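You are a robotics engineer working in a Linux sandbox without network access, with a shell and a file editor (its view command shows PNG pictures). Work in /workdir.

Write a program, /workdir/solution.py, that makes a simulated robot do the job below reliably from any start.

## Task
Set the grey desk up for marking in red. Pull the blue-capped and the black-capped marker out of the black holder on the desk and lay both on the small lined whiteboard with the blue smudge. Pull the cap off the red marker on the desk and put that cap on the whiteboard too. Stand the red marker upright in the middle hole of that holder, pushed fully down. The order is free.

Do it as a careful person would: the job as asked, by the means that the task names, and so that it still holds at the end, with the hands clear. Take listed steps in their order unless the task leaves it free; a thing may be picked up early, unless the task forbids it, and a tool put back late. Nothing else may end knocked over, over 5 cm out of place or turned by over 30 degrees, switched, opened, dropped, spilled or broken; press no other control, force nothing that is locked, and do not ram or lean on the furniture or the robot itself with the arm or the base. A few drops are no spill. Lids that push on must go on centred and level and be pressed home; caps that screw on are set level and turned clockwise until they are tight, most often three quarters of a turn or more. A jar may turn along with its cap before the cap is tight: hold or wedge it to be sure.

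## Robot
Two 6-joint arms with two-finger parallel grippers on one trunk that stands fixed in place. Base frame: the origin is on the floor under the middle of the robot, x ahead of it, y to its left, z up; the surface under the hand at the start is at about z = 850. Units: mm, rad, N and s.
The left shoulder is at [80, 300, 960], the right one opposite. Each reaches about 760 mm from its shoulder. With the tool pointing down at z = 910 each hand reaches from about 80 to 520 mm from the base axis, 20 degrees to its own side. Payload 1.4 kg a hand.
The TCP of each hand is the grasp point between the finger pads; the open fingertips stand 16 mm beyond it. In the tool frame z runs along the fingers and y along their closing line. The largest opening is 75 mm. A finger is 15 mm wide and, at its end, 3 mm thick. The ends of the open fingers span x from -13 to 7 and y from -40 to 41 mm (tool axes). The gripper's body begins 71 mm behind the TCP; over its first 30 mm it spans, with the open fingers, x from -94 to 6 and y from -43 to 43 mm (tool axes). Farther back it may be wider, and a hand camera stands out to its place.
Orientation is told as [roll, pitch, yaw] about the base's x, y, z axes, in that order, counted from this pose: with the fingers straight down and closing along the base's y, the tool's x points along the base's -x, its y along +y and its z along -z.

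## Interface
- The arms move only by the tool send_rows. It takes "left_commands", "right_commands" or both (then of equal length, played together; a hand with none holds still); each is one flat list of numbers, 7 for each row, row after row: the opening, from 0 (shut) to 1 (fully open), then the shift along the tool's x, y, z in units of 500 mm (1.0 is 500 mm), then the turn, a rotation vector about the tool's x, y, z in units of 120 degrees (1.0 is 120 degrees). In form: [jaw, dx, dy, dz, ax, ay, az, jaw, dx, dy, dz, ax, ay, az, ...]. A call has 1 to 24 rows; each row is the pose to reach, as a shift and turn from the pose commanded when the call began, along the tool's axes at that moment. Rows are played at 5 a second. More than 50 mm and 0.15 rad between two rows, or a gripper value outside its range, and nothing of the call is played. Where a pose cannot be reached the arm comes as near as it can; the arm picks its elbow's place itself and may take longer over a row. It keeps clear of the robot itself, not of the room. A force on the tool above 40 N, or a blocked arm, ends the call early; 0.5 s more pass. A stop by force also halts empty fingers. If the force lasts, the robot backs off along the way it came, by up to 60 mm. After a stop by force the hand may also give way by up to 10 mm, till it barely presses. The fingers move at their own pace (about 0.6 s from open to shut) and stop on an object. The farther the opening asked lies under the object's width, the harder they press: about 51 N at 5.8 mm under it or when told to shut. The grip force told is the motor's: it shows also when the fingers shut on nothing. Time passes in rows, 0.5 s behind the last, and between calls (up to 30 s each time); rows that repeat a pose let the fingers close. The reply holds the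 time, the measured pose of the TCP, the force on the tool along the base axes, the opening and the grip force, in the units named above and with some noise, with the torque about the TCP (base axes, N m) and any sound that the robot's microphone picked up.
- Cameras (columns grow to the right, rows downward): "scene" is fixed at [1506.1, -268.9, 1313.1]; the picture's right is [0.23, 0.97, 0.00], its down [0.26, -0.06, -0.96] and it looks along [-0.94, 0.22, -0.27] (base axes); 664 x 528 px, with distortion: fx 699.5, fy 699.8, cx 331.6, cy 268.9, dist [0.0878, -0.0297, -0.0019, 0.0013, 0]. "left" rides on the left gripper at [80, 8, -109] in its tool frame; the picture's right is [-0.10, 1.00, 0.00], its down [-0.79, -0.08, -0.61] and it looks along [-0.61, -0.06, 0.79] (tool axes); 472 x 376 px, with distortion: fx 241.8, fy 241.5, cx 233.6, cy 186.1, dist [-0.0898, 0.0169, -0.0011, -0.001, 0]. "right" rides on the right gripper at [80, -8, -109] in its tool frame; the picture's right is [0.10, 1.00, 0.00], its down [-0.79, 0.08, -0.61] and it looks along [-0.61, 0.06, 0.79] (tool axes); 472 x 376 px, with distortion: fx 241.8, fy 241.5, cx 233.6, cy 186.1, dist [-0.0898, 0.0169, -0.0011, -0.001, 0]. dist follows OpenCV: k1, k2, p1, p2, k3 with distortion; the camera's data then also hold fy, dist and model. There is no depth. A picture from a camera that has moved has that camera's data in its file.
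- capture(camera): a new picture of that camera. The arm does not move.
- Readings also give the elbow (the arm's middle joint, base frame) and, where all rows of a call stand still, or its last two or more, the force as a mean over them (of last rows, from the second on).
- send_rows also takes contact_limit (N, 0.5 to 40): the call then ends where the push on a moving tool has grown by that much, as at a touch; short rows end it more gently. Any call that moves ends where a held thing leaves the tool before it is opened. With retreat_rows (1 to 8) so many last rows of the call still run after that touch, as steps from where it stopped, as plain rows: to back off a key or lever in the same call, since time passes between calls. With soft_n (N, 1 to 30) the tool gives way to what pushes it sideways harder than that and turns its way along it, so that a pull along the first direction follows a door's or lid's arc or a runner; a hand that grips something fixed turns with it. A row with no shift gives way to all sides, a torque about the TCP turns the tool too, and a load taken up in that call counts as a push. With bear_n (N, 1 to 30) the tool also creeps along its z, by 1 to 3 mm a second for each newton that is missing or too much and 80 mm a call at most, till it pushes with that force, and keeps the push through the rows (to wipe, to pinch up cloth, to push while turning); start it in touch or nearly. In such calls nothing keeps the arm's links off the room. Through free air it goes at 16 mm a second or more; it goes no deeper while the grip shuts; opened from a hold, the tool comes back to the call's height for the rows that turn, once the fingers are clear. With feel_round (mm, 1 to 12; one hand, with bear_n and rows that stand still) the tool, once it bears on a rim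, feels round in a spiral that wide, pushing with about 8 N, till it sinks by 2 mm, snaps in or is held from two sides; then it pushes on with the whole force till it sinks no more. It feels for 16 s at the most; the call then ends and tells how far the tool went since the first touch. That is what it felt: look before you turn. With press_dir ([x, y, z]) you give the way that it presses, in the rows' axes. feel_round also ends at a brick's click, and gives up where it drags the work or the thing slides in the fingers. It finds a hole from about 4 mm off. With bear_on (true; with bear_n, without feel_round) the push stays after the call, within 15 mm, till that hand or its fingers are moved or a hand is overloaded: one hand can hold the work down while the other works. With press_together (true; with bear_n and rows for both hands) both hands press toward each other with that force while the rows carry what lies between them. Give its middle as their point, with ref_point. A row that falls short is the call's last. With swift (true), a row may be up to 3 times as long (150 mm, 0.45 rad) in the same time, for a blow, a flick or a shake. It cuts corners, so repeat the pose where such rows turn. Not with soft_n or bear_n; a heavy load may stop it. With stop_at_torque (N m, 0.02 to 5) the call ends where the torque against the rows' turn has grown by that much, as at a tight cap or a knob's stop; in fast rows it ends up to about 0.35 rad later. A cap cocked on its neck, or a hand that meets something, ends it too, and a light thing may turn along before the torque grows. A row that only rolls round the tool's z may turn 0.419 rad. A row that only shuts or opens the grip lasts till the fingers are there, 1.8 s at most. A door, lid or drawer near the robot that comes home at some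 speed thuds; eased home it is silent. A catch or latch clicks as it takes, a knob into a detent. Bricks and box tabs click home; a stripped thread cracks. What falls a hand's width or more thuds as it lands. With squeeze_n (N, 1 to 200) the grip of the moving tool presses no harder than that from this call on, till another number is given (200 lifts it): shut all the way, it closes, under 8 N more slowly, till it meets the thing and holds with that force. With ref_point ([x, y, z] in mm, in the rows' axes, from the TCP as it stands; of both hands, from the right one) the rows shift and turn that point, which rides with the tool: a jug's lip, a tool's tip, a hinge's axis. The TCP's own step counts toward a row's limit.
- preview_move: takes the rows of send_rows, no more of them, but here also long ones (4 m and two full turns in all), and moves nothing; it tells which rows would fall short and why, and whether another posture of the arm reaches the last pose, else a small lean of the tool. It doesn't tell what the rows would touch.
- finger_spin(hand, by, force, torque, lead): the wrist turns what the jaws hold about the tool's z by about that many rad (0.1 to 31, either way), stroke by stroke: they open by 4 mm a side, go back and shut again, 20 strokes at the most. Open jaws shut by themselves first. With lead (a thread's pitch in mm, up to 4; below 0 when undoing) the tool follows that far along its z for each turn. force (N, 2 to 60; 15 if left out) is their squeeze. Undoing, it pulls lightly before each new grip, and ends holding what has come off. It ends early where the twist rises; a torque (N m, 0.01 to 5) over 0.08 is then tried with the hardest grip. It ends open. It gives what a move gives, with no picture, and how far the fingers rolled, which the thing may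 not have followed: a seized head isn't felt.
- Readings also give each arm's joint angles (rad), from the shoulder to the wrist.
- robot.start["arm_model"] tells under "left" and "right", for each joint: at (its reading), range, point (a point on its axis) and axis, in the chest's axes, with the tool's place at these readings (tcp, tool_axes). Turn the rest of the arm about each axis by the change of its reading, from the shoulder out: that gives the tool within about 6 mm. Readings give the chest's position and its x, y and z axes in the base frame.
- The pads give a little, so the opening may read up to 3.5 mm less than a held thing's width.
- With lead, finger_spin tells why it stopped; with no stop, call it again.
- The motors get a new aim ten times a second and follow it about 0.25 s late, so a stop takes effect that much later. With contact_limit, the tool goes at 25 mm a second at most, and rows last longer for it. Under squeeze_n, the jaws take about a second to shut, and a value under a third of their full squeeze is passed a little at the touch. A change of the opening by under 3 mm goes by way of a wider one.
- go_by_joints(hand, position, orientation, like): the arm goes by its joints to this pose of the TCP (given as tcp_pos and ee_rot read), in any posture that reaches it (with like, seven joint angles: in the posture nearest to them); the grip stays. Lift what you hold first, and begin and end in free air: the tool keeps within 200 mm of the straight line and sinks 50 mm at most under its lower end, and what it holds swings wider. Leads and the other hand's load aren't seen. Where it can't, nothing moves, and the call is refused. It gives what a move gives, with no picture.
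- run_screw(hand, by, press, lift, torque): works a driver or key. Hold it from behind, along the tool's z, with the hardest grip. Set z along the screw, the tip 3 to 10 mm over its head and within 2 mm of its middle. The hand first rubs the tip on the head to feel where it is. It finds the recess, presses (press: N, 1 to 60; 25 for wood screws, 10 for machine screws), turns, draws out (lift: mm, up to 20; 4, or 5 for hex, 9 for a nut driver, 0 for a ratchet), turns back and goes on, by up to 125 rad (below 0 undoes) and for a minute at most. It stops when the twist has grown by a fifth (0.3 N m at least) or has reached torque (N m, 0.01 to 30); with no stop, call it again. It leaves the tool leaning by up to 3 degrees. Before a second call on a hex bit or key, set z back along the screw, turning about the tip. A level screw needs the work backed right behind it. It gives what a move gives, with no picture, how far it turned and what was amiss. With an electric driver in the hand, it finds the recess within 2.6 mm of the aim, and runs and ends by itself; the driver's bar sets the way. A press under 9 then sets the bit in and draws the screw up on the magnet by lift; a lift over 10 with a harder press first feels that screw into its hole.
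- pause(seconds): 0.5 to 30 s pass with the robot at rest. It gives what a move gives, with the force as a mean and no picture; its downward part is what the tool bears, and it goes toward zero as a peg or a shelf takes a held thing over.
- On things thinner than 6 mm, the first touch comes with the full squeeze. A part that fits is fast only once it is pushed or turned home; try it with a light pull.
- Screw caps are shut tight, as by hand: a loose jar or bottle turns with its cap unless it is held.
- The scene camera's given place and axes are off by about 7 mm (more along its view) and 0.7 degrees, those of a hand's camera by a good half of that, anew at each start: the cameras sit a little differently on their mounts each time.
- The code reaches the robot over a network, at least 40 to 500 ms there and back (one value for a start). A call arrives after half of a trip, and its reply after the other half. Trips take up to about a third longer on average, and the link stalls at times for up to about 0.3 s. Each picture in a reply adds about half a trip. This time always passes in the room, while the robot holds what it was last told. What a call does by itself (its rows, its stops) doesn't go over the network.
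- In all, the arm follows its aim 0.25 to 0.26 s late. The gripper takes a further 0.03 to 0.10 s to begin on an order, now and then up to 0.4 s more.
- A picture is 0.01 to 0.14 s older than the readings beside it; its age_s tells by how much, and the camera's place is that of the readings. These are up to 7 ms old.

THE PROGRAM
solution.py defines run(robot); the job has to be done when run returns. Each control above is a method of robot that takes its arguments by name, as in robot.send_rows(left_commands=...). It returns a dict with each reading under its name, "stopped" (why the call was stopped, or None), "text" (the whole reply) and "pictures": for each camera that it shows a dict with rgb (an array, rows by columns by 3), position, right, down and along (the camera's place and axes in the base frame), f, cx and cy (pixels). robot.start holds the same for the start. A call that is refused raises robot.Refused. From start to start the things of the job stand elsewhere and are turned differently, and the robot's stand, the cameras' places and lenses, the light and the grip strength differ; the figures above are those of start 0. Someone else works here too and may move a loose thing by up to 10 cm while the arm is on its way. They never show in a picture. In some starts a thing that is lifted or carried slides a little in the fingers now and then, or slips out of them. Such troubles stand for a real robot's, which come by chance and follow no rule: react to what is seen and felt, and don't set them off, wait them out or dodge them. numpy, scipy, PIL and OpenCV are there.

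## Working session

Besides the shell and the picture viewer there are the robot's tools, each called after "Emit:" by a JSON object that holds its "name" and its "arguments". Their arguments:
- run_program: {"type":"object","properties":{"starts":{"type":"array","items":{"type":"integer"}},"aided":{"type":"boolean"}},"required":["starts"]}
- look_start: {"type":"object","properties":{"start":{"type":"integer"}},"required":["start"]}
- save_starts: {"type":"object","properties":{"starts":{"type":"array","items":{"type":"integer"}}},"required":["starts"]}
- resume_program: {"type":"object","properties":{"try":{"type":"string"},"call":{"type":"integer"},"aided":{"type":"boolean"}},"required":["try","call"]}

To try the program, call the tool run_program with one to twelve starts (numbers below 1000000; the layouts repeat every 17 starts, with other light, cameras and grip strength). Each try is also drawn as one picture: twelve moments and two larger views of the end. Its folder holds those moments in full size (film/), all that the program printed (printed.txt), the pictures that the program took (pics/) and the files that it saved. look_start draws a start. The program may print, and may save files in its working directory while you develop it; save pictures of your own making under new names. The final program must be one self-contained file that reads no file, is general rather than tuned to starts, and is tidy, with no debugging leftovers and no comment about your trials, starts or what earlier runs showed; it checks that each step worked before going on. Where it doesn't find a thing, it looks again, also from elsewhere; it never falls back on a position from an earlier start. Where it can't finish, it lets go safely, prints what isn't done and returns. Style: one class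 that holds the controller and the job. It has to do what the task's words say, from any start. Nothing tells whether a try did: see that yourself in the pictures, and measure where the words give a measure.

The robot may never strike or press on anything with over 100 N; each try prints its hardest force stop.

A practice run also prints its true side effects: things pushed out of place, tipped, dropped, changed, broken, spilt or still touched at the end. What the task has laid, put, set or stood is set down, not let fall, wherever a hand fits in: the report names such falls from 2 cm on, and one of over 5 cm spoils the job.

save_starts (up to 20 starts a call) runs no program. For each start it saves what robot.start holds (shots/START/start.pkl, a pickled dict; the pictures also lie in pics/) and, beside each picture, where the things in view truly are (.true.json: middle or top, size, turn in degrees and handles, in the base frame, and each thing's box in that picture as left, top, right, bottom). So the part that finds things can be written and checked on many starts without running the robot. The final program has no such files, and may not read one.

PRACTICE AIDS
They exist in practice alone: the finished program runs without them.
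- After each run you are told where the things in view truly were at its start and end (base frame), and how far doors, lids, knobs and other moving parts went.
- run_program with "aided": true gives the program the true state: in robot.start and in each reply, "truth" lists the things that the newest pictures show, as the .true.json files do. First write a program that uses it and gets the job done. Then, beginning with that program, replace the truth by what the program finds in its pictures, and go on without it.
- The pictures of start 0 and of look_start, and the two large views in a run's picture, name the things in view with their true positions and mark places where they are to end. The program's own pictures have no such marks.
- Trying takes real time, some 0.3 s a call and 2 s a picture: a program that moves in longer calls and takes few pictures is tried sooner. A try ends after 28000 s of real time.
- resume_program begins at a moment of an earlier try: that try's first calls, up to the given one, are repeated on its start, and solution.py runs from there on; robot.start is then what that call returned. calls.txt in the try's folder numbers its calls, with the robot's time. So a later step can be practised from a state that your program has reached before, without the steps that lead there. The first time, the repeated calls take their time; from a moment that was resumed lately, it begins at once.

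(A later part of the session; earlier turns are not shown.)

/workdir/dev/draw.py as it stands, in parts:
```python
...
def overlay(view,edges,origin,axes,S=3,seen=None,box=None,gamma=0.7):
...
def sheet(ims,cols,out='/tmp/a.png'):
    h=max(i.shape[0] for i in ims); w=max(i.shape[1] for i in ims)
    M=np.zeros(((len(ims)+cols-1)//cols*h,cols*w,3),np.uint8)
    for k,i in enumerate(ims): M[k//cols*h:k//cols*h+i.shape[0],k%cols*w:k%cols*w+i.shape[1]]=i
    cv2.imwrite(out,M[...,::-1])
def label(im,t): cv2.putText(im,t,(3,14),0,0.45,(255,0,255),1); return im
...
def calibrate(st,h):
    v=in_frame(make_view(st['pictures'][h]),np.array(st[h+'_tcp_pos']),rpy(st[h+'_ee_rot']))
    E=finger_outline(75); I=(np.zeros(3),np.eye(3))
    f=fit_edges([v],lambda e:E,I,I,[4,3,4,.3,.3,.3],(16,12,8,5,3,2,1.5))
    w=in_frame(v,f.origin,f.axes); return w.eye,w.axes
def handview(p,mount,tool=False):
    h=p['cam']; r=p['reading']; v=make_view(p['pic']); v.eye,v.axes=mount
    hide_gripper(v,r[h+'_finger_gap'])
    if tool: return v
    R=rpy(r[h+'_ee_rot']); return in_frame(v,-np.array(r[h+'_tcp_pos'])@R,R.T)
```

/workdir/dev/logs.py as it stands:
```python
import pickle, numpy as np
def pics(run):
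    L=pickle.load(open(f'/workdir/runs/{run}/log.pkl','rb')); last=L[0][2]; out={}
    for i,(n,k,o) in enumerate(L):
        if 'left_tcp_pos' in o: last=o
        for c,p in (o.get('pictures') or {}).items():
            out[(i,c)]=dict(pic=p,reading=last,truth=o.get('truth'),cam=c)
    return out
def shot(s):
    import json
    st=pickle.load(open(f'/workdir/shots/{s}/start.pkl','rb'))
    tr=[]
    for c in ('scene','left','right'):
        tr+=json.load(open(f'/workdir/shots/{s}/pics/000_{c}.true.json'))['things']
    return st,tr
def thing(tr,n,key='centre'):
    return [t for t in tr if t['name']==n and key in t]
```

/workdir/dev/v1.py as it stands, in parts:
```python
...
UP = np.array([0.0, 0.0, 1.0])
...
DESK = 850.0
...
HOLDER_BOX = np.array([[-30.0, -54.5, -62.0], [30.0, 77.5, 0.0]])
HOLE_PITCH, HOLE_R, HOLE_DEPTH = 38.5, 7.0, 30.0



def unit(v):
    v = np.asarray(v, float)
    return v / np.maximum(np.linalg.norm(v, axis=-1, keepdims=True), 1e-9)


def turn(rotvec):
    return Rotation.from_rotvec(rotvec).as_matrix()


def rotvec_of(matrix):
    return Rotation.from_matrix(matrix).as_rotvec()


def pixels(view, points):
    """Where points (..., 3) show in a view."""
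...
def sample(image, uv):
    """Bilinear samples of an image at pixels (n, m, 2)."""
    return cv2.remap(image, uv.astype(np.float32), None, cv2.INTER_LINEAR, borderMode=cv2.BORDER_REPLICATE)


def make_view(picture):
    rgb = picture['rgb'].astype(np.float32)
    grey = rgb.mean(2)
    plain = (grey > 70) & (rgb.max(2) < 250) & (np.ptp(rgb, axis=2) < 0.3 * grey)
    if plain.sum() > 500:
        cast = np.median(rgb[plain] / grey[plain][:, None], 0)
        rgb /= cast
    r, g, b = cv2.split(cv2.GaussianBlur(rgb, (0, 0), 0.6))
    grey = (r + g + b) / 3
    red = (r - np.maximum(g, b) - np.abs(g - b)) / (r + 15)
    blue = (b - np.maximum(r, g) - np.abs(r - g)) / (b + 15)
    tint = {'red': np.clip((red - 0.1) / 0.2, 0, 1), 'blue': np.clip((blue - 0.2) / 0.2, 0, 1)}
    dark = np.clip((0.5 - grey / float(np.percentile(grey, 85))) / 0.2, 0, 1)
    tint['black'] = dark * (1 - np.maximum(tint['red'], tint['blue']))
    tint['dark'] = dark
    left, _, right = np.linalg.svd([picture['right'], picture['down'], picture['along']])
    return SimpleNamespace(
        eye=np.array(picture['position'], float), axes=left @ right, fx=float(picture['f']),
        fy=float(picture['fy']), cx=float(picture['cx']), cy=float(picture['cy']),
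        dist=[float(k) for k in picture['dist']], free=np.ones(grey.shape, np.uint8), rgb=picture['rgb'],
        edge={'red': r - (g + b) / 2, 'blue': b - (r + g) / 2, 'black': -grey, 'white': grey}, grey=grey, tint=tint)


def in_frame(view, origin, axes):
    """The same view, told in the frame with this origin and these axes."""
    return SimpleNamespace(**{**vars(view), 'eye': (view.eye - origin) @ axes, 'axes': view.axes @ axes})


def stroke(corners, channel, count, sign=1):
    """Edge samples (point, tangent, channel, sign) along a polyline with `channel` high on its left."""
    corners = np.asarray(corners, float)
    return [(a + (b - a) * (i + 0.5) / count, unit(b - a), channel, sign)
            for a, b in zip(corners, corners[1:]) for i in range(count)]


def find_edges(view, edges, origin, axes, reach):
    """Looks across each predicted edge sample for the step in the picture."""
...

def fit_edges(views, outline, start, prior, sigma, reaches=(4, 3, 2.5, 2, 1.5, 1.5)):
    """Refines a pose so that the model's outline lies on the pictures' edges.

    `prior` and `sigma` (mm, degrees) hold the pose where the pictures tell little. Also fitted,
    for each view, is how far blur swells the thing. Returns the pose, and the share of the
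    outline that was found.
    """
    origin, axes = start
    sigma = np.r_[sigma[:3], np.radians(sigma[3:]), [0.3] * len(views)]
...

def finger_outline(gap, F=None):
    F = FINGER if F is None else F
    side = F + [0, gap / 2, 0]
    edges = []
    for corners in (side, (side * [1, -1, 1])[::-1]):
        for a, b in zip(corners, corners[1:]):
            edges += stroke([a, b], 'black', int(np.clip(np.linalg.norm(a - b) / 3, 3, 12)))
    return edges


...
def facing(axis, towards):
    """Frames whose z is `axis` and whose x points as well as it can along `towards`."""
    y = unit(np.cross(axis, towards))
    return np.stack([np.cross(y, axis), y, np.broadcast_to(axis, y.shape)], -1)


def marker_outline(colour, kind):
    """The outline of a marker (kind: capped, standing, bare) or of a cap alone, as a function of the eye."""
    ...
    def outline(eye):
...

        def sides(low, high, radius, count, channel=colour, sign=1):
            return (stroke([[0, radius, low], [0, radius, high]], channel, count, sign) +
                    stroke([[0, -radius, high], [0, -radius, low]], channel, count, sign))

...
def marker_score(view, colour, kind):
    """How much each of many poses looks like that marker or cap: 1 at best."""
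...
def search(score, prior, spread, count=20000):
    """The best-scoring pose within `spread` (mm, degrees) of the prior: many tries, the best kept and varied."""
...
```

View /tmp/a.png

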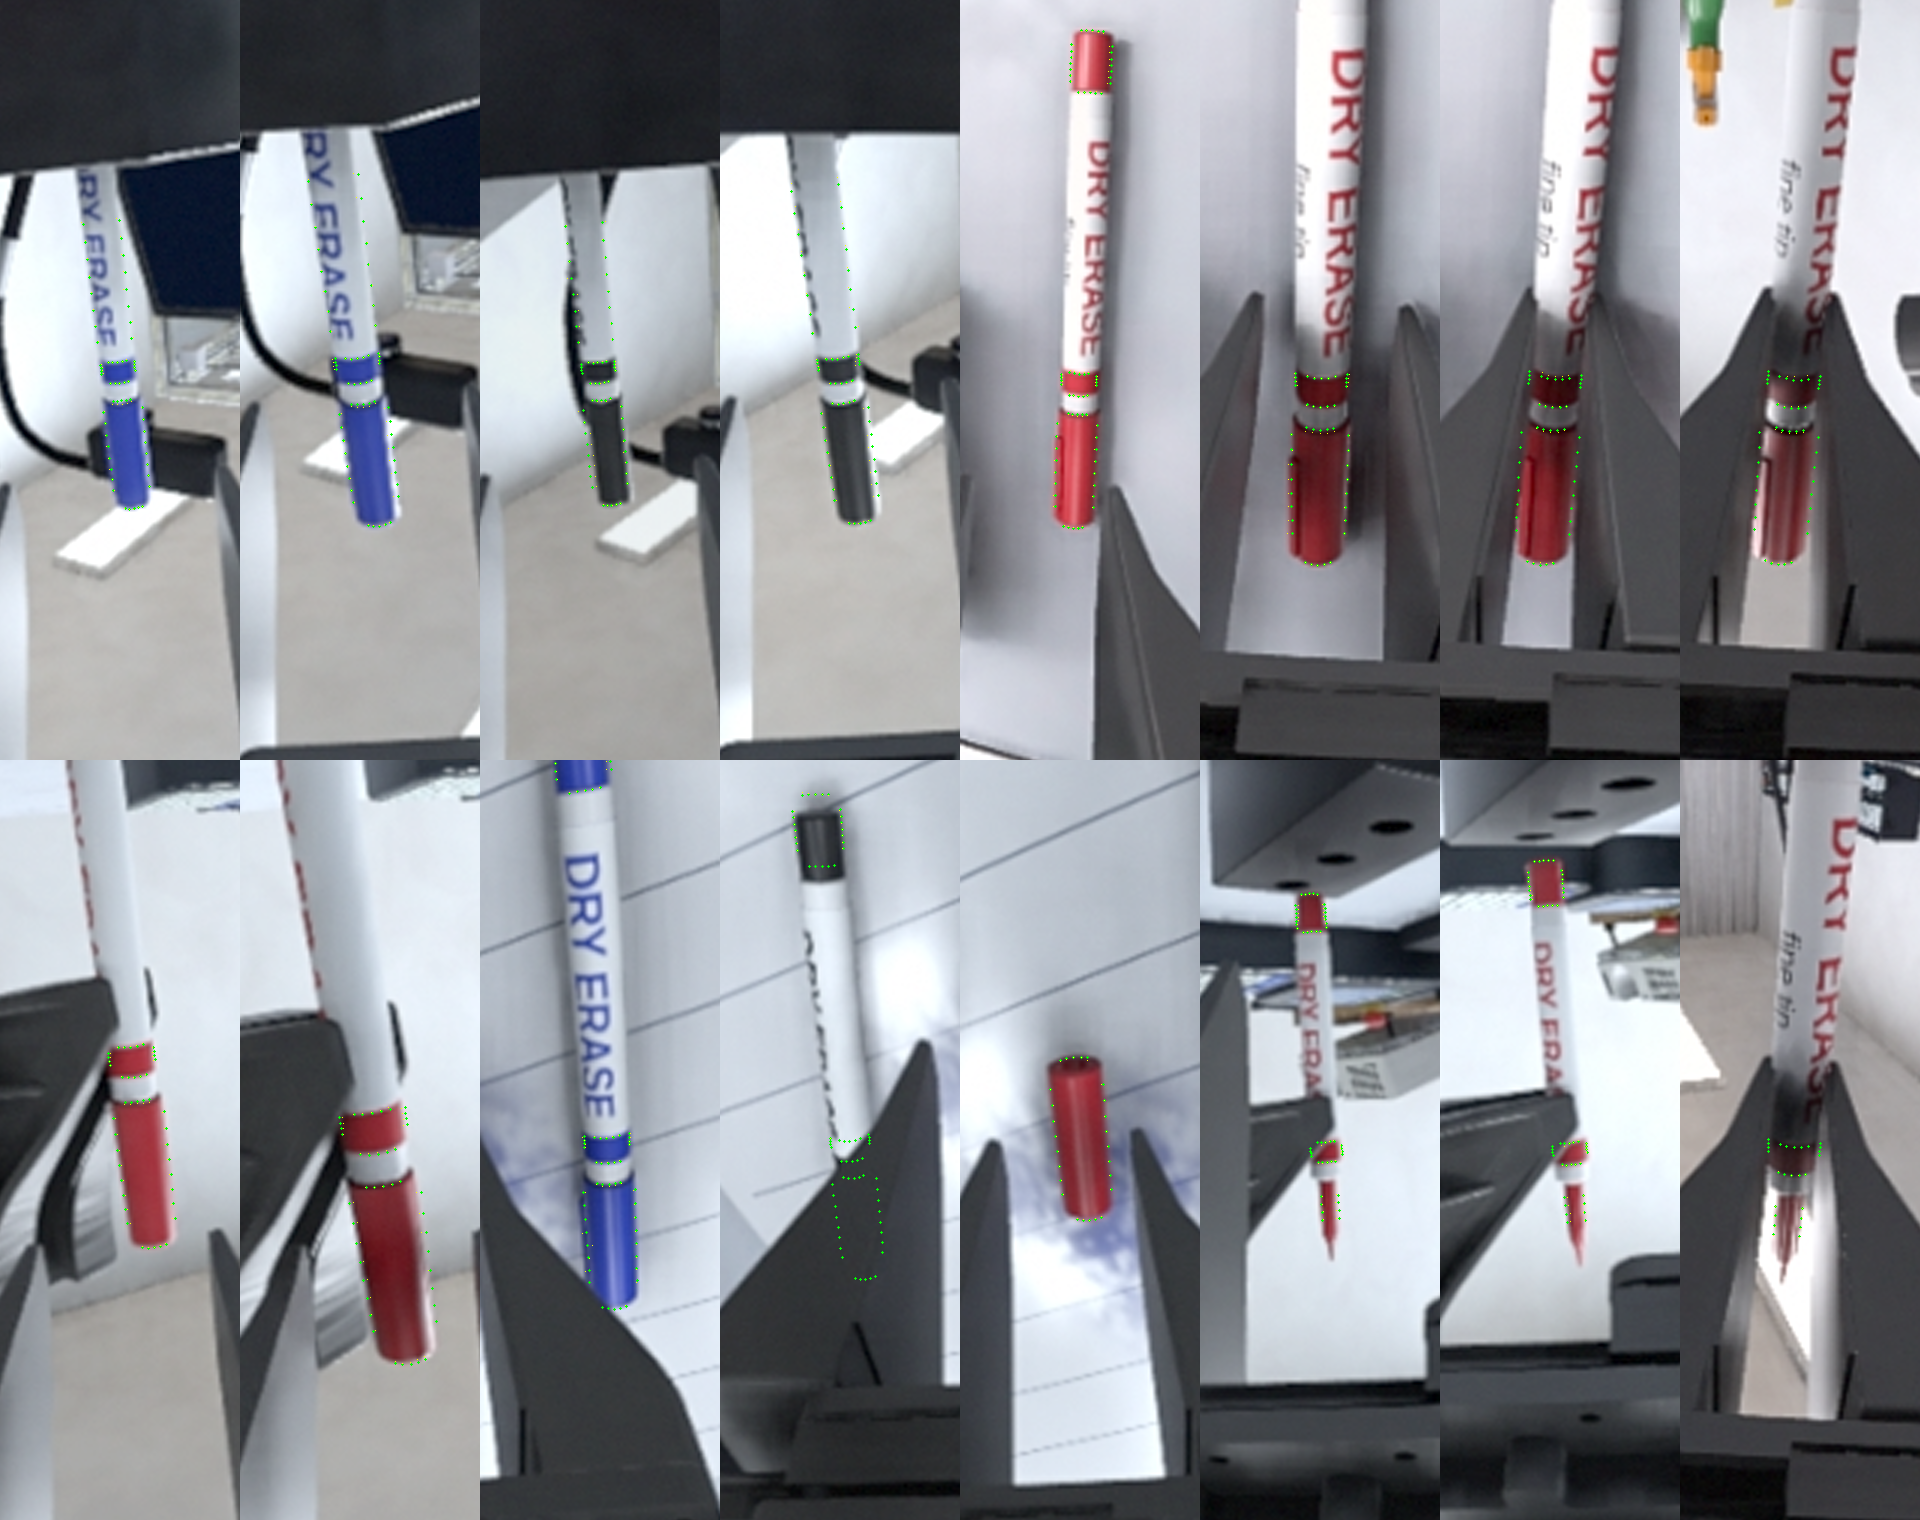

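View /tmp/b.png

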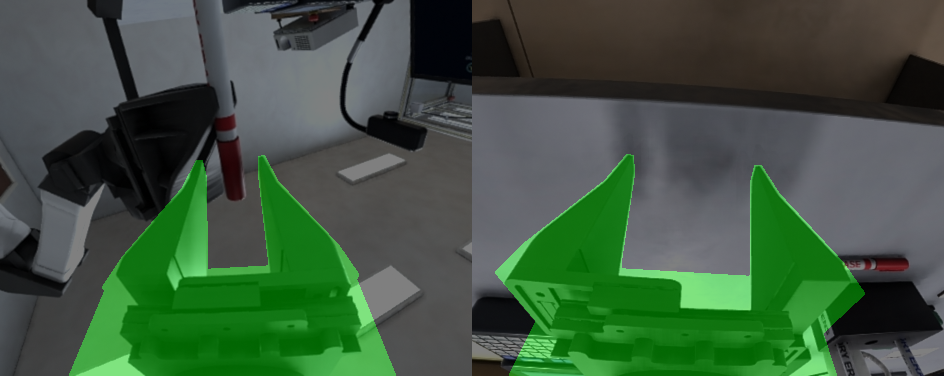

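```bash
cd /workdir/dev; cat > t8.py <<'E'
from draw import *
from logs import *
ims=[]
for s in range(17):
    st,tr=shot(s); v=make_view(st['pictures']['scene'])
    b=thing(tr,'lap whiteboard')[0]; h=thing(tr,'desk marker holder')[0]
    print(s,b['centre'],b['yaw'],h['centre'],v.eye,v.fx)
    c=pixels(v,(np.array(b['centre'])*.6+.4*np.array(h['centre']))[None])[0].astype(int)
    u=np.clip(c[0],200,464); w=np.clip(c[1],80,448)
    ims.append(label(cv2.resize(v.rgb[w-80:w+80,u-200:u+200],None,fx=1.6,fy=1.6,interpolation=cv2.INTER_CUBIC),str(s)))
sheet(ims,3)
E
python3 t8.py
```

```text
0 [463.0, 185.0, 852.0] -92.0 [600.0, -70.0, 881.0] [1506.1 -268.9 1313.1] 699.5
1 [468.0, 86.0, 852.0] 2.0 [600.0, -120.0, 881.0] [1118.8 -297.4 1209.9] 679.9
2 [442.0, 252.0, 852.0] 2.0 [550.0, -70.0, 881.0] [1121.3 -364.1 1160.3] 699.5
3 [431.0, 202.0, 852.0] -73.0 [550.0, -70.0, 881.0] [1189.   -92.5 1228.4] 699.5
4 [466.0, 182.0, 852.0] 0.0 [600.0, -70.0, 881.0] [1193.6 -130.4 1178.5] 699.5
5 [471.0, 255.0, 852.0] 176.0 [550.0, -70.0, 881.0] [1208.8 -160.1 1270.2] 699.5
6 [465.0, 188.0, 852.0] -93.0 [550.0, -70.0, 881.0] [1131.1 -295.7 1199.5] 699.5
7 [438.0, 208.0, 852.0] -104.0 [550.0, -70.0, 881.0] [1197.  -120.3 1184.6] 699.5
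8 [471.0, 176.0, 852.0] 104.0 [600.0, -120.0, 881.0] [1193.1 -199.5 1207.2] 699.5
9 [458.0, 159.0, 852.0] -90.0 [550.0, -70.0, 881.0] [1162.3  -15.5 1233.9] 699.5
10 [472.0, 159.0, 852.0] 108.0 [600.0, -120.0, 881.0] [1155.9 -231.2 1317.9] 699.5
11 [470.0, 229.0, 852.0] 94.0 [600.0, -70.0, 881.0] [1189.3 -134.2 1298.6] 699.5
12 [467.0, 208.0, 852.0] -71.0 [600.0, -70.0, 881.0] [1233.   -93.7 1199.7] 699.5
13 [456.0, 301.0, 852.0] -172.0 [550.0, -20.0, 881.0] [1466.9 -441.5 1379.4] 699.5
14 [543.0, 171.0, 852.0] -87.0 [650.0, -70.0, 881.0] [1261.8  -54.  1220.2] 699.5
15 [397.0, 108.0, 852.0] 90.0 [550.0, -70.0, 881.0] [1074.  -197.7 1263.8] 699.5
16 [478.0, 258.0, 852.0] -103.0 [600.0, -20.0, 881.0] [1559.4   71.2 1458. ] 699.5
```

View /tmp/a.png

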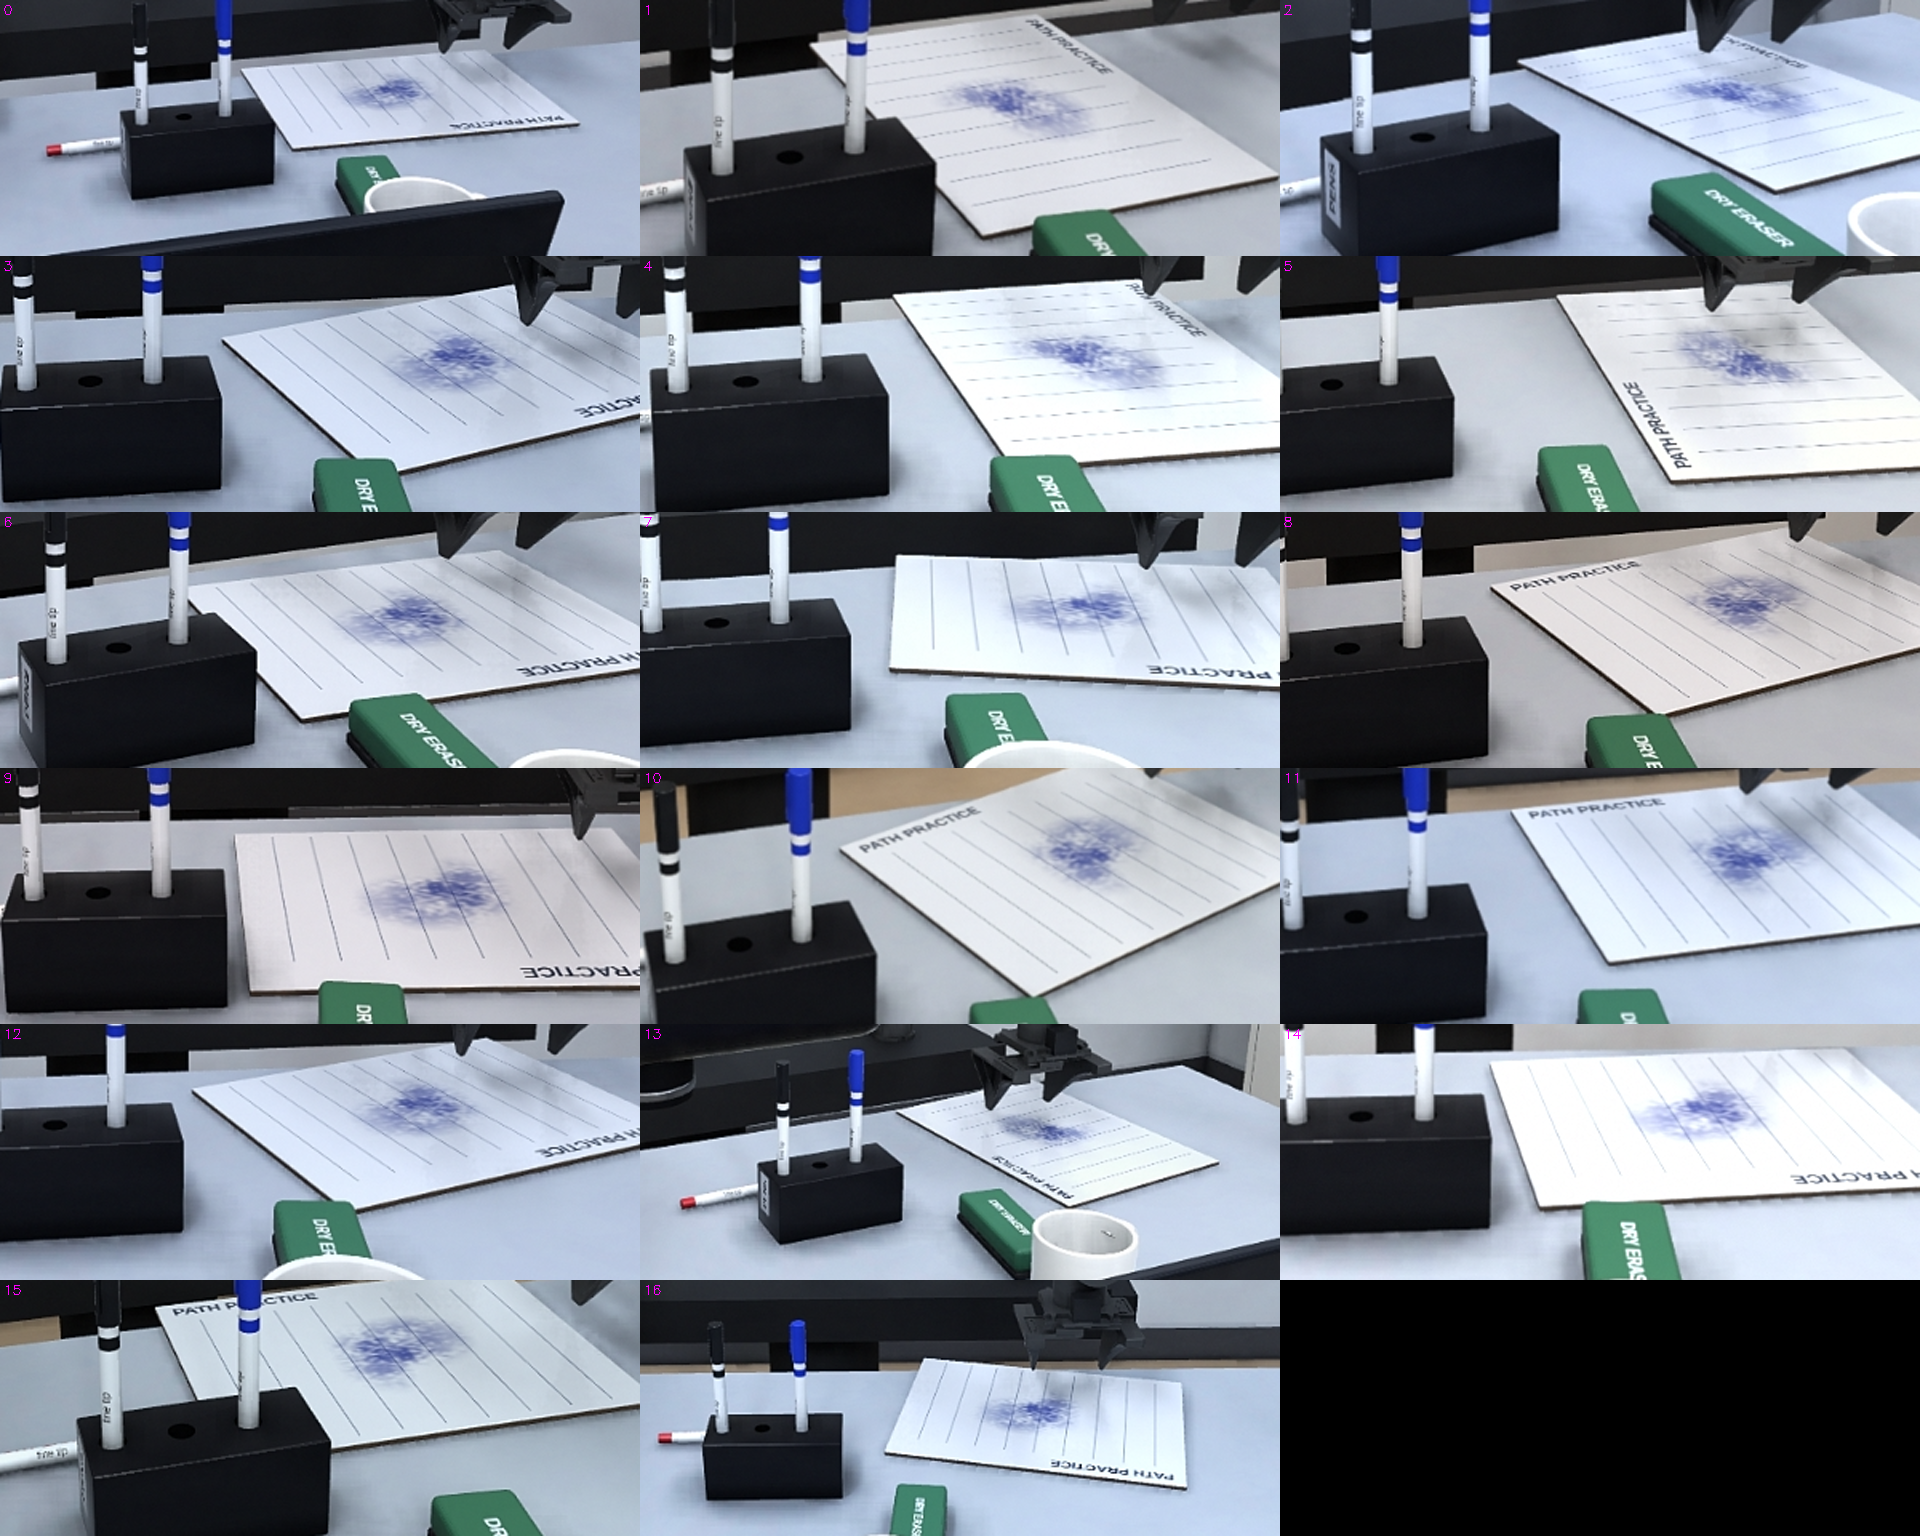

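```bash
cd /workdir/dev; python3 - <<'E'
s=open('v1.py').read()
a=s.index('def fit_edges'); b=s.index('def finger_outline')
s=s[:a]+'''def fit_edges(views, outline, start, prior, sigma, slack=0.0, reaches=(4, 3, 2.5, 2, 1.5, 1.5)):
    """Refines a pose so that the model's outline lies on the pictures' edges.

    `prior` and `sigma` (mm, degrees) hold the pose where the pictures tell little. With `slack`
    (degrees) the views share an unknown turn about their pivots, `skew`, and each has a little play
    of its own. How far blur swells the thing is fitted as well; `match` is the share of the outline found.
    """
    origin, axes = start
    own = np.r_[np.radians([0.1 * slack] * 3), [0.2 * slack] * 3, 0.3]
    sigma = np.r_[sigma[:3], np.radians(sigma[3:]), np.radians([slack] * 3), np.tile(own, len(views))] + 1e-5
    shared, play = np.zeros(3), np.zeros((len(views), 7))

    def placed(i):
        skew = turn(shared + play[i, :3])
        return views[i].pivot + skew @ (origin - views[i].pivot) + play[i, 3:6], skew @ axes

    for reach in reaches:
        poses = [placed(i) for i in range(len(views))]
        seen = [find_edges(v, outline((v.eye - o) @ a), o, a, reach) for v, (o, a) in zip(views, poses)]
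        for _ in range(3):
            rows, misses, weights = [], [], []
            for i, (view, (points, found, out, strength, _, swells)) in enumerate(zip(views, seen)):
                centre, frame = placed(i)
                points = centre + points @ frame.T
                uv = pixels(view, points)
                slope = np.stack([((pixels(view, points + d * 0.1) - uv) * out).sum(1) * 10 for d in np.eye(3)], 1)
                swing = np.cross(points - view.pivot, slope)
                mine = np.zeros((len(points), len(views), 7))
                mine[:, i] = np.c_[swing, slope, swells]
                rows.append(np.c_[slope, np.cross(points - centre, slope), swing, mine.reshape(len(points), -1)])
                misses.append(((found - uv) * out).sum(1) - play[i, 6] * swells)
                weights.append(strength / (1 + (misses[-1] / (0.5 * reach)) ** 2) ** 2)
            rows, misses, weights = np.vstack(rows), np.concatenate(misses), np.concatenate(weights)
            off = np.r_[prior[0] - origin, rotvec_of(prior[1] @ axes.T), -shared, -play.ravel()]
            info = rows.T @ (rows * weights[:, None]) / 0.6 ** 2 + np.diag(sigma ** -2.0)
            step = np.linalg.solve(info, rows.T @ (weights * misses) / 0.6 ** 2 + off / sigma ** 2)
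            origin, axes = origin + step[:3], turn(step[3:6]) @ axes
            shared, play = shared + step[6:9], play + step[9:].reshape(-1, 7)
    clear = seen[-1][4]
    return SimpleNamespace(origin=origin, axes=axes, skew=turn(shared), last=placed(len(views) - 1),
                           match=weights[-len(clear):].sum() / max(clear.sum(), 10),
                           sigma=np.sqrt(np.diag(np.linalg.inv(info)))[:9], swell=play[:, 6], seen=seen,
                           rms=np.sqrt((weights * misses ** 2).sum() / max(weights.sum(), 1e-6)))


'''+s[b:]
s=s.replace("eye=np.array(picture['position'], float), axes","eye=np.array(picture['position'], float), pivot=np.array(picture['position'], float), axes")
s=s.replace("'eye': (view.eye - origin) @ axes, 'axes'","'eye': (view.eye - origin) @ axes, 'pivot': (view.pivot - origin) @ axes, 'axes'")
s=s.replace("def sides(low, high, radius, count, channel=colour, sign=1):","def sides(low, high, radius, count, channel=colour, sign=3):")
s+='''

def holder_outline(eye):
    """The holder's silhouette and the rims of its holes, as seen from `eye`."""
    corners = np.array([[x, y, z] for x in HOLDER_BOX[:, 0] for y in HOLDER_BOX[:, 1] for z in HOLDER_BOX[:, 2]])
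    rays = (corners - eye) @ facing(unit(HOLDER_BOX.mean(0) - eye), UP + 1e-3)
    hull = cv2.convexHull(np.float32(rays[:, :2] / np.maximum(rays[:, 2:], 1)), returnPoints=False).ravel()[::-1]
    edges = []
    for a, b in zip(corners[hull], corners[np.roll(hull, -1)]):
        edges += stroke([a + 0.04 * (b - a), b + 0.04 * (a - b)], 'black', int(np.linalg.norm(b - a) / 6))
    if eye[2] > 0.15 * np.linalg.norm(eye):
        angles = np.linspace(0, 2 * np.pi, 21)
        for y in (-HOLE_PITCH, 0, HOLE_PITCH):
            edges += stroke(np.c_[np.cos(angles), np.sin(angles), 0 * angles] * HOLE_R + [0, y, 0], 'hole', 1, 0.5)
    return edges


def holder_score(view):
    """How well a dark box on a lighter ground fills the holder's silhouette, for many poses."""
    middle, half = HOLDER_BOX.mean(0), np.ptp(HOLDER_BOX, axis=0) / 2
    rims = [(along, first, second, a, b) for along, first, second in ((0, 1, 2), (1, 2, 0), (2, 0, 1))
            for a in (-1, 1) for b in (-1, 1)]
    points = np.zeros((len(rims), 3, 2, 3), np.float32)
    for spots, (along, first, second, a, b) in zip(points, rims):
        spots[..., along] = half[along] * np.array([[-0.75], [0], [0.75]])
        spots[..., first], spots[..., second] = a * (half[first] + [-3.5, 3.5]), b * (half[second] + [-3.5, 3.5])
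    points = (points + np.float32(middle)).reshape(-1, 3)
    image = masked(view, view.tint['dark'])

    def score(origins, frames):
        values = probe(view, image, points, origins, frames).reshape(len(origins), len(rims), 3, 2)
        eye = np.einsum('ni,nij->nj', view.eye - origins, frames) - middle
        on_silhouette = np.stack([(a * eye[:, i] > half[i]) != (b * eye[:, j] > half[j]) for _, i, j, a, b in rims], 1)
        step = np.nan_to_num(values[..., 0] * (1 - 0.8 * values[..., 1]), nan=0.3).mean(2)
        return (step * on_silhouette).sum(1) / np.maximum(on_silhouette.sum(1), 1)
    return score


def board_outline(eye):
    corners = np.array([[1, 1, 0], [-1, 1, 0], [-1, -1, 0], [1, -1, 0], [1, 1, 0]]) * np.r_[BOARD_HALF, 0]
    return stroke(corners, 'white', 16)


def board_score(view):
    """How well a bright rectangle with a blue smudge in its middle fits, for many poses."""
    angles = np.linspace(0, 2 * np.pi, 8, endpoint=False)
    ring = np.c_[np.cos(angles), np.sin(angles), 0 * angles]
    spots = np.float32(np.vstack([ring * 7, ring * 18, ring * 85]))
    shares = np.linspace(-0.85, 0.85, 5)
    rim = np.float32([[[side * (BOARD_HALF[0] + off), share * BOARD_HALF[1], 0] for off in (-7, 2, 7)]
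                      for side in (-1, 1) for share in shares] +
                     [[[share * BOARD_HALF[0], side * (BOARD_HALF[1] + off), 0] for off in (-7, 2, 7)]
                      for side in (-1, 1) for share in shares]).reshape(-1, 3)
    bluish = masked(view, cv2.GaussianBlur(view.edge['blue'] / (view.grey + 30) * (1 - view.tint['dark']), (0, 0), 2))
    bright = masked(view, np.log(view.grey + 30))

    def score(origins, frames):
        blue = probe(view, bluish, spots, origins, frames)
        around = np.clip(np.nan_to_num(blue[:, 16:]), -0.05, 0.1).mean(1, keepdims=True)
        smudge = np.nan_to_num(np.clip((blue[:, :16] - around) / 0.1, 0, 1), nan=0.4).mean(1)
        light = probe(view, bright, rim, origins, frames).reshape(len(origins), -1, 3)
        step = np.nan_to_num(np.clip((light[..., 0] - light[..., 1:].min(2)) / 0.08, 0, 1), nan=0.3).mean(1)
        return np.sqrt((0.05 + 0.95 * smudge) * (0.05 + 0.95 * step))
    return score


def masked(view, image):
    """The image with NaN where the gripper hides it and on its border."""
    image = np.where(view.free > 0, image, np.float32(np.nan))
    image[[0, -1]] = image[:, [0, -1]] = np.nan
    return image


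def probe(view, image, points, origins, frames):
    """Samples an image at a model's points, for many poses of the model."""
    return sample(image, pixels(view, np.float32(origins[:, None]) + points @ np.float32(frames).transpose(0, 2, 1)))
'''
s=s.replace("HOLE_PITCH, HOLE_R, HOLE_DEPTH = 38.5, 7.0, 30.0\n","HOLE_PITCH, HOLE_R, HOLE_DEPTH = 38.5, 7.0, 30.0\nBOARD_HALF, BOARD_TOP = (150.0, 110.0), DESK + 5\nHOLDER_TOP = DESK + 62\n")
s=s.replace("'white': grey}","'white': grey,\n              'hole': -60 * np.log(grey + 8)}")
open('v1.py','w').write(s)
E
cat > t9.py <<'E'
from draw import *
from logs import *
import time,sys
ims=[]; EH=[];EB=[]
for s in range(int(sys.argv[1]),int(sys.argv[2])):
    st,tr=shot(s); v=make_view(st['pictures']['scene'])
    b=thing(tr,'lap whiteboard')[0]; h=np.array(thing(tr,'desk marker holder')[0]['centre'])+[0,-11.5,31]
    t0=time.time()
    pr=(np.array([550,0,HOLDER_TOP]),np.eye(3))
    pose,sc=search(holder_score(v),pr,[230,350,12,0,0,90],150000)
    f=fit_edges([v],holder_outline,pose,(np.r_[pose[0][:2],HOLDER_TOP],pose[1]),[100,100,10,.7,.7,30])
    pr2=(np.array([480,100,BOARD_TOP]),np.eye(3)); t1=time.time()
    p2,s2=search(board_score(v),pr2,[220,400,12,0,0,90],150000)
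    g=fit_edges([v],board_outline,p2,(np.r_[p2[0][:2],BOARD_TOP],p2[1]),[100,100,10,.7,.7,30],reaches=(6,4,3,2,2))
    yaw=lambda a:np.degrees(np.arctan2(a[1,0],a[0,0]))
    EH.append(f.origin-h); EB.append(g.origin-b['centre']-[0,0,3])
    print(s,'H %.2f %.2f'%(sc,f.match),EH[-1],'%.1f'%yaw(f.axes),'sw',f.swell,'B %.2f %.2f'%(s2,g.match),EB[-1],'%.1f'%((yaw(g.axes)-b['yaw']+90)%180-90),'%.1f %.1f'%(t1-t0,time.time()-t1))
    if len(ims)<12:
        ims.append(overlay(v,holder_outline((v.eye-f.origin)@f.axes),f.origin,f.axes,3,f.seen[0],(600,440)))
print(np.std(EH,0),np.mean(EH,0),np.std(EB,0),np.mean(EB,0))
sheet(ims,3)
E
python3 t9.py 0 17
```

```text
0 H 0.94 0.54 [-26.44  12.3    2.68] -1.9 sw [-0.18] B 1.00 0.94 [-21.98  12.66   8.12] 0.3 0.7 0.8
1 H 0.92 0.54 [-15.47  -4.55 -10.09] 0.0 sw [-0.21] B 1.00 0.72 [ -0.86 -15.23  -3.37] 0.8 0.7 0.8
2 H 0.95 0.65 [-4.85 -1.38 -1.07] 0.6 sw [-0.24] B 0.94 0.94 [ 0.56 -6.05  6.4 ] 0.5 0.6 0.9
3 H 0.95 0.61 [4.95 8.3  1.7 ] -0.6 sw [-0.02] B 0.97 0.86 [12.19  9.59  4.43] -0.0 0.7 0.9
4 H 0.94 0.62 [-13.73  12.74  -6.65] 0.4 sw [-0.15] B 0.97 0.87 [-8.31 13.66 -1.56] 0.2 0.7 0.9
5 H 0.94 0.59 [-13.98   0.1   -8.96] -0.6 sw [-0.1] B 0.97 0.87 [-8.72 -0.01 -7.32] 0.4 0.7 0.9
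6 H 0.92 0.60 [-6.9  -0.18 -7.48] 0.3 sw [-0.11] B 0.97 0.78 [-1.12 -2.   -4.29] 0.5 0.7 0.9
7 H 0.95 0.65 [1.88 2.15 4.46] 0.0 sw [0.02] B 0.96 0.95 [4.74 3.1  8.95] -0.1 0.7 0.9
8 H 0.94 0.60 [-9.23  4.98 -1.05] -0.5 sw [0.11] B 0.96 0.97 [1.71 4.97 3.99] -0.8 0.7 0.9
9 H 0.98 0.60 [ -3.83   6.25 -15.28] 0.5 sw [-0.23] B 0.98 0.80 [20.5  -4.8  -1.04] -0.3 0.7 0.9
10 H 0.94 0.54 [-5.44  3.11 -6.19] -1.2 sw [-0.17] B 1.00 0.95 [7.79 2.47 2.02] 0.0 0.7 0.9
11 H 0.94 0.58 [-10.08   6.83  -3.85] 0.4 sw [-0.31] B 0.95 0.95 [-3.23  7.99  0.5 ] -0.5 0.7 0.9
12 H 0.98 0.64 [-28.23  -7.04   2.27] 0.1 sw [0.01] B 0.99 0.91 [-22.72  -7.02   6.08] -0.2 0.7 0.9
13 H 0.94 0.66 [-0.09  6.44 -3.23] -0.2 sw [-0.3] B 1.00 0.87 [ 7.46  5.4  -2.54] -0.3 0.7 0.9
14 H 0.97 0.62 [-21.94  -1.5    4.31] 0.2 sw [-0.2] B 0.99 0.93 [-18.56  -2.21   4.04] 0.7 0.7 0.9
15 H 0.94 0.47 [-13.06   5.26   1.  ] -0.8 sw [0.14] B 0.98 0.82 [-3.27  1.53 10.54] 0.3 0.7 0.9
16 H 0.94 0.65 [ 18.91 -21.21 -17.17] 1.7 sw [-0.49] B 1.00 0.97 [ 11.91 -22.9  -17.8 ] 0.9 0.7 0.9
[11.32  7.82  6.35] [-8.68  1.92 -3.8 ] [11.72  9.23  6.79] [-1.29  0.07  1.01]
```

View /tmp/a.png

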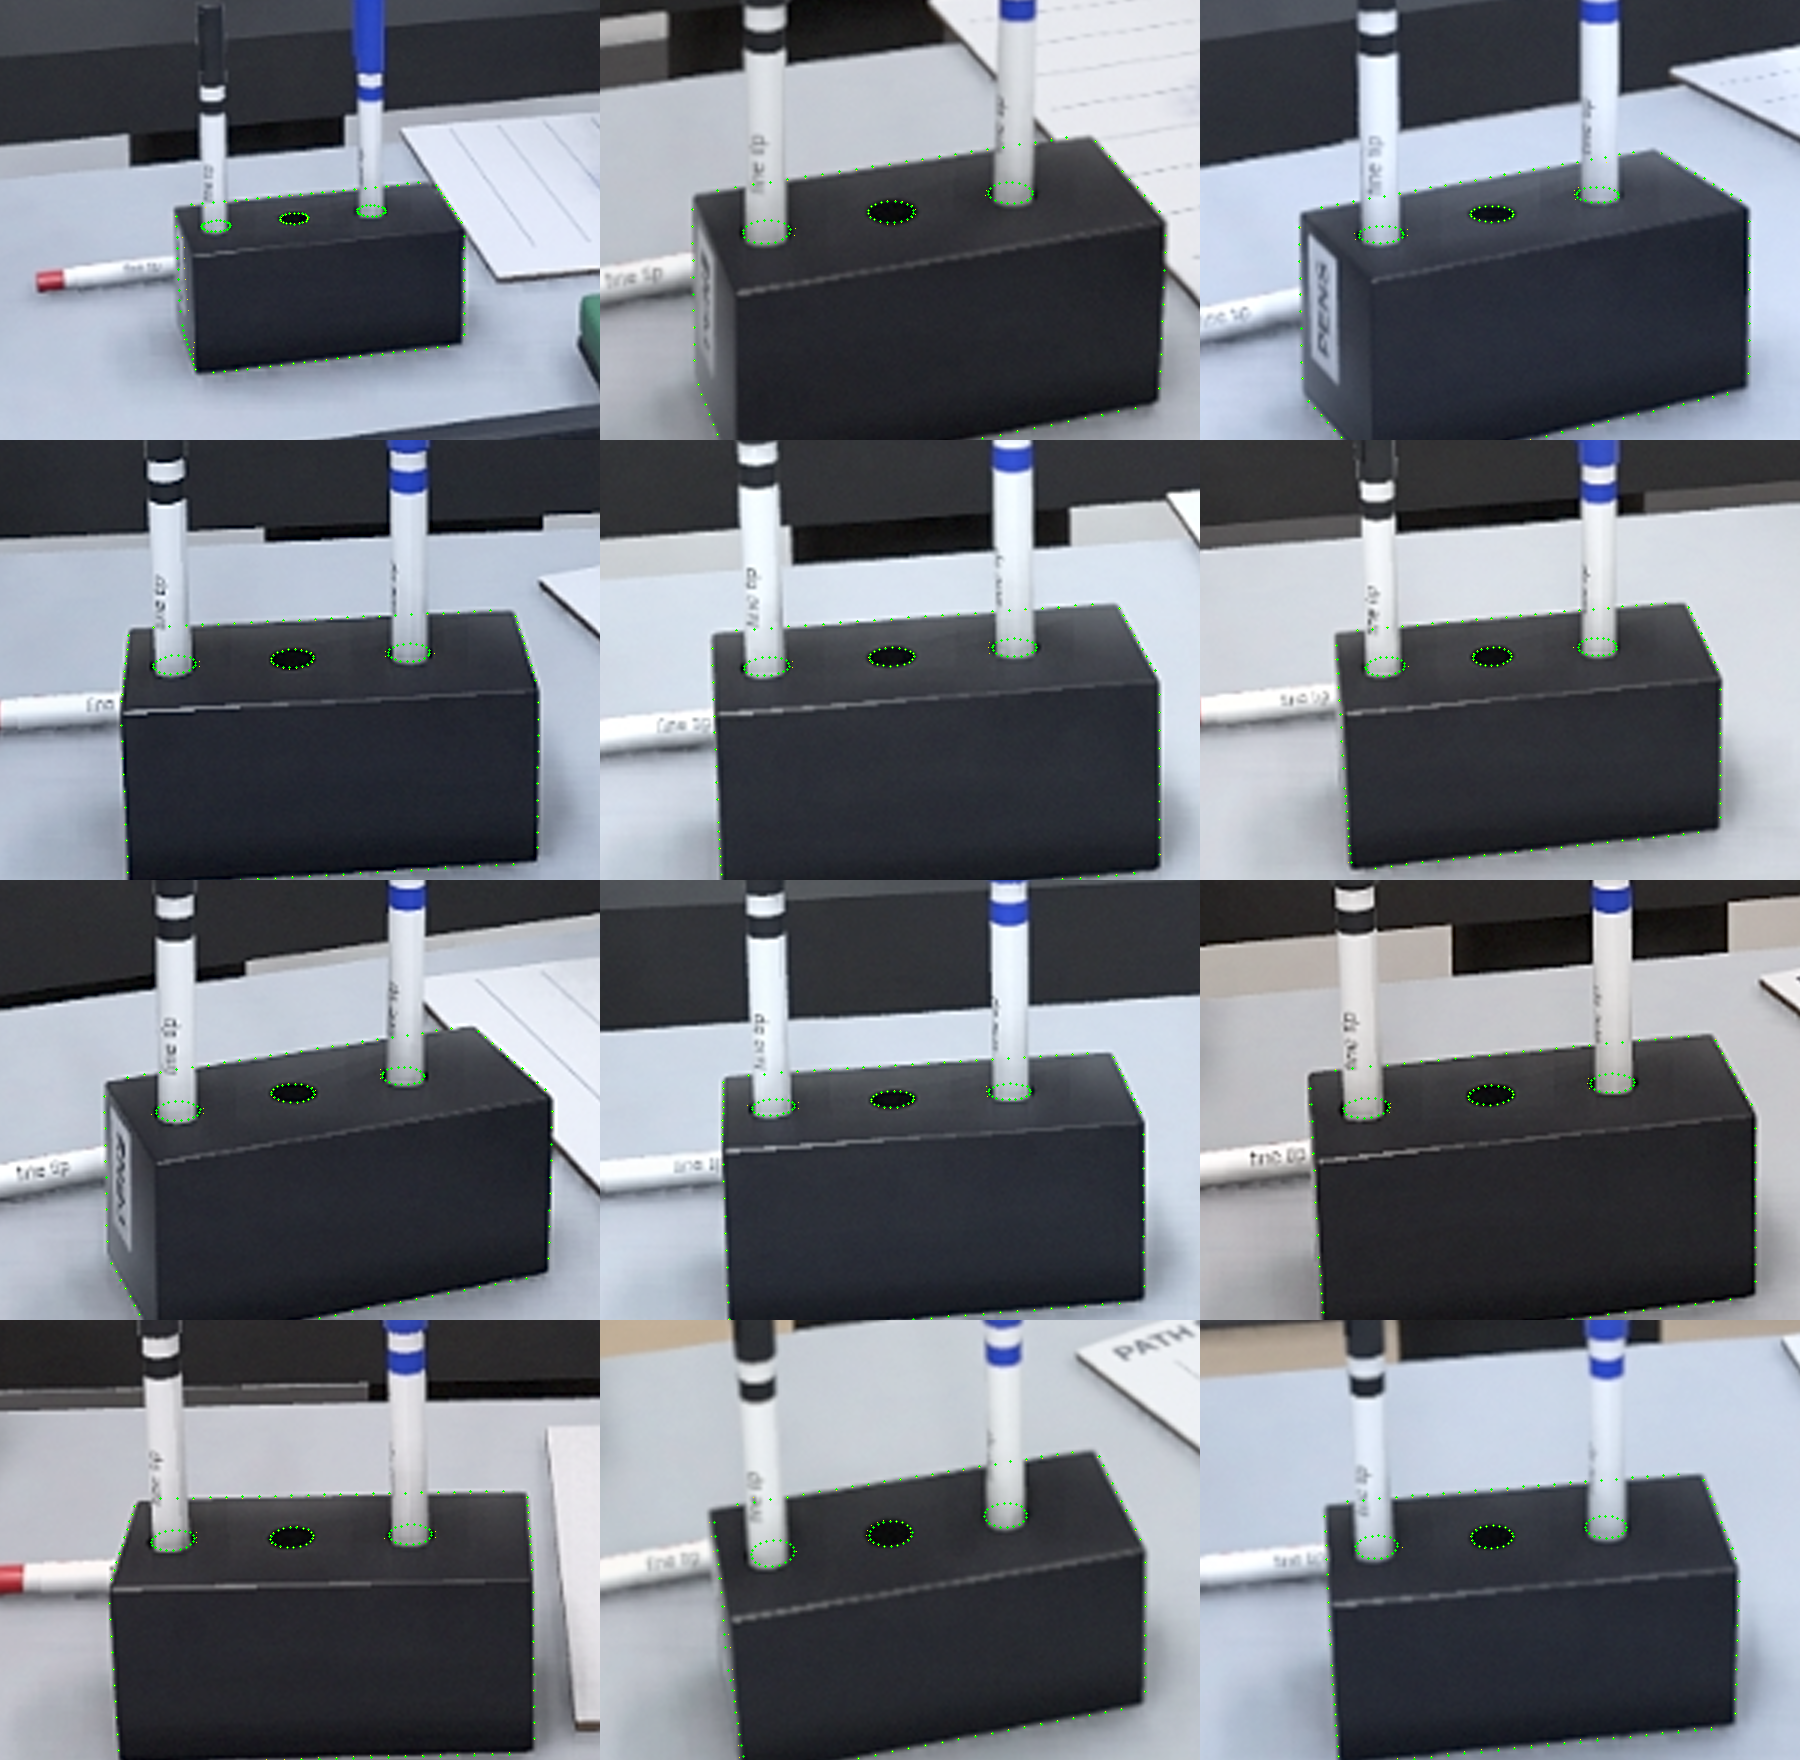

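```bash
cd /workdir/dev; cat > t10.py <<'E'
from draw import *
from logs import *
import v1
P=pics('005_start4'); st=P[0,'left']['reading']; M={h:calibrate(st,h) for h in('left','right')}
Q=pics('007_start4'); ims=[]
pairs=[(P,(90,'left'),(88,'scene')),(P,(92,'left'),(93,'scene'))]+[(Q,(a,'left'),(a+1,'scene')) for a in (17,24,34,42,53,66)]
for D,kl,ks in pairs:
    tr=D[ks]['truth']; H=thing(tr,'desk marker holder')[0]; m=thing(tr,'red marker')[0]; ho=thing(tr,'desk marker holder second hole','top')[0]
    h=np.array(ho['top'])+[0,0,30]
    vs=[]
    for v,tilt in ((handview(D[kl],M['left']),4),(make_view(D[ks]['pic']),.7)):
        pr=(h,np.eye(3))
        pose,sc=search(holder_score(v),pr,[40,40,20,tilt*1.5,tilt*1.5,15],20000)
        f=fit_edges([v],holder_outline,pose,pr,[30,30,10,tilt,tilt,30])
        print('   H %.2f %.2f %.2f'%(sc,f.match,f.rms),f.origin-h,np.degrees(rotvec_of(f.axes)),f.sigma[:3],np.degrees(f.sigma[3:6]))
        vs.append(in_frame(v,f.origin,f.axes))
    pr=(np.array([0,0,85.]),np.eye(3))
    sl=[marker_score(v,'red','bare') for v in vs]
    pose,sc=search(lambda o,f:np.sqrt(sl[0](o,f)*sl[1](o,f)),pr,[25,25,35,8,8,0],40000)
    o=marker_outline('red','bare')
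    f=fit_edges(vs,o,pose,pr,[30,30,30,6,6,1])
    f1=fit_edges(vs[:1],o,pose,pr,[30,30,30,6,6,1])
    tail=f.origin-f.axes[:,2]*71
    print(kl,'%.2f %.2f %.2f'%(sc,f.match,f.rms),'tail',tail,'c66',tail+66*f.axes[:,2],'true',np.array(m['centre'])-h,'tilt %.1f'%np.degrees(np.arccos(f.axes[2,2])),m['tilt'],H['centre'],H['yaw'],'left only',f1.origin-f1.axes[:,2]*71-tail)
    for v,se in zip(vs,f.seen):
        E=[(f.origin+f.axes@e[0],) for e in o((v.eye-f.origin)@f.axes)]+holder_outline(v.eye)
        if len(ims)<12: ims.append(overlay(v,E,np.zeros(3),np.eye(3),3,None,(480,620)))
sheet(ims,4)
E
python3 t10.py
```

```text
Traceback (most recent call last):
  File "/workdir/dev/t10.py", line 4, in <module>
    P=pics('005_start4'); st=P[0,'left']['reading']; M={h:calibrate(st,h) for h in('left','right')}
                                                          ~~~~~~~~~^^^^^^
  File "/workdir/dev/draw.py", line 25, in calibrate
    f=fit_edges([v],lambda e:E,I,I,[4,3,4,.3,.3,.3],(16,12,8,5,3,2,1.5))
  File "/workdir/dev/v1.py", line 138, in fit_edges
    own = np.r_[np.radians([0.1 * slack] * 3), [0.2 * slack] * 3, 0.3]
                            ~~~~^~~~~~~
TypeError: can't multiply sequence by non-int of type 'float'
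```

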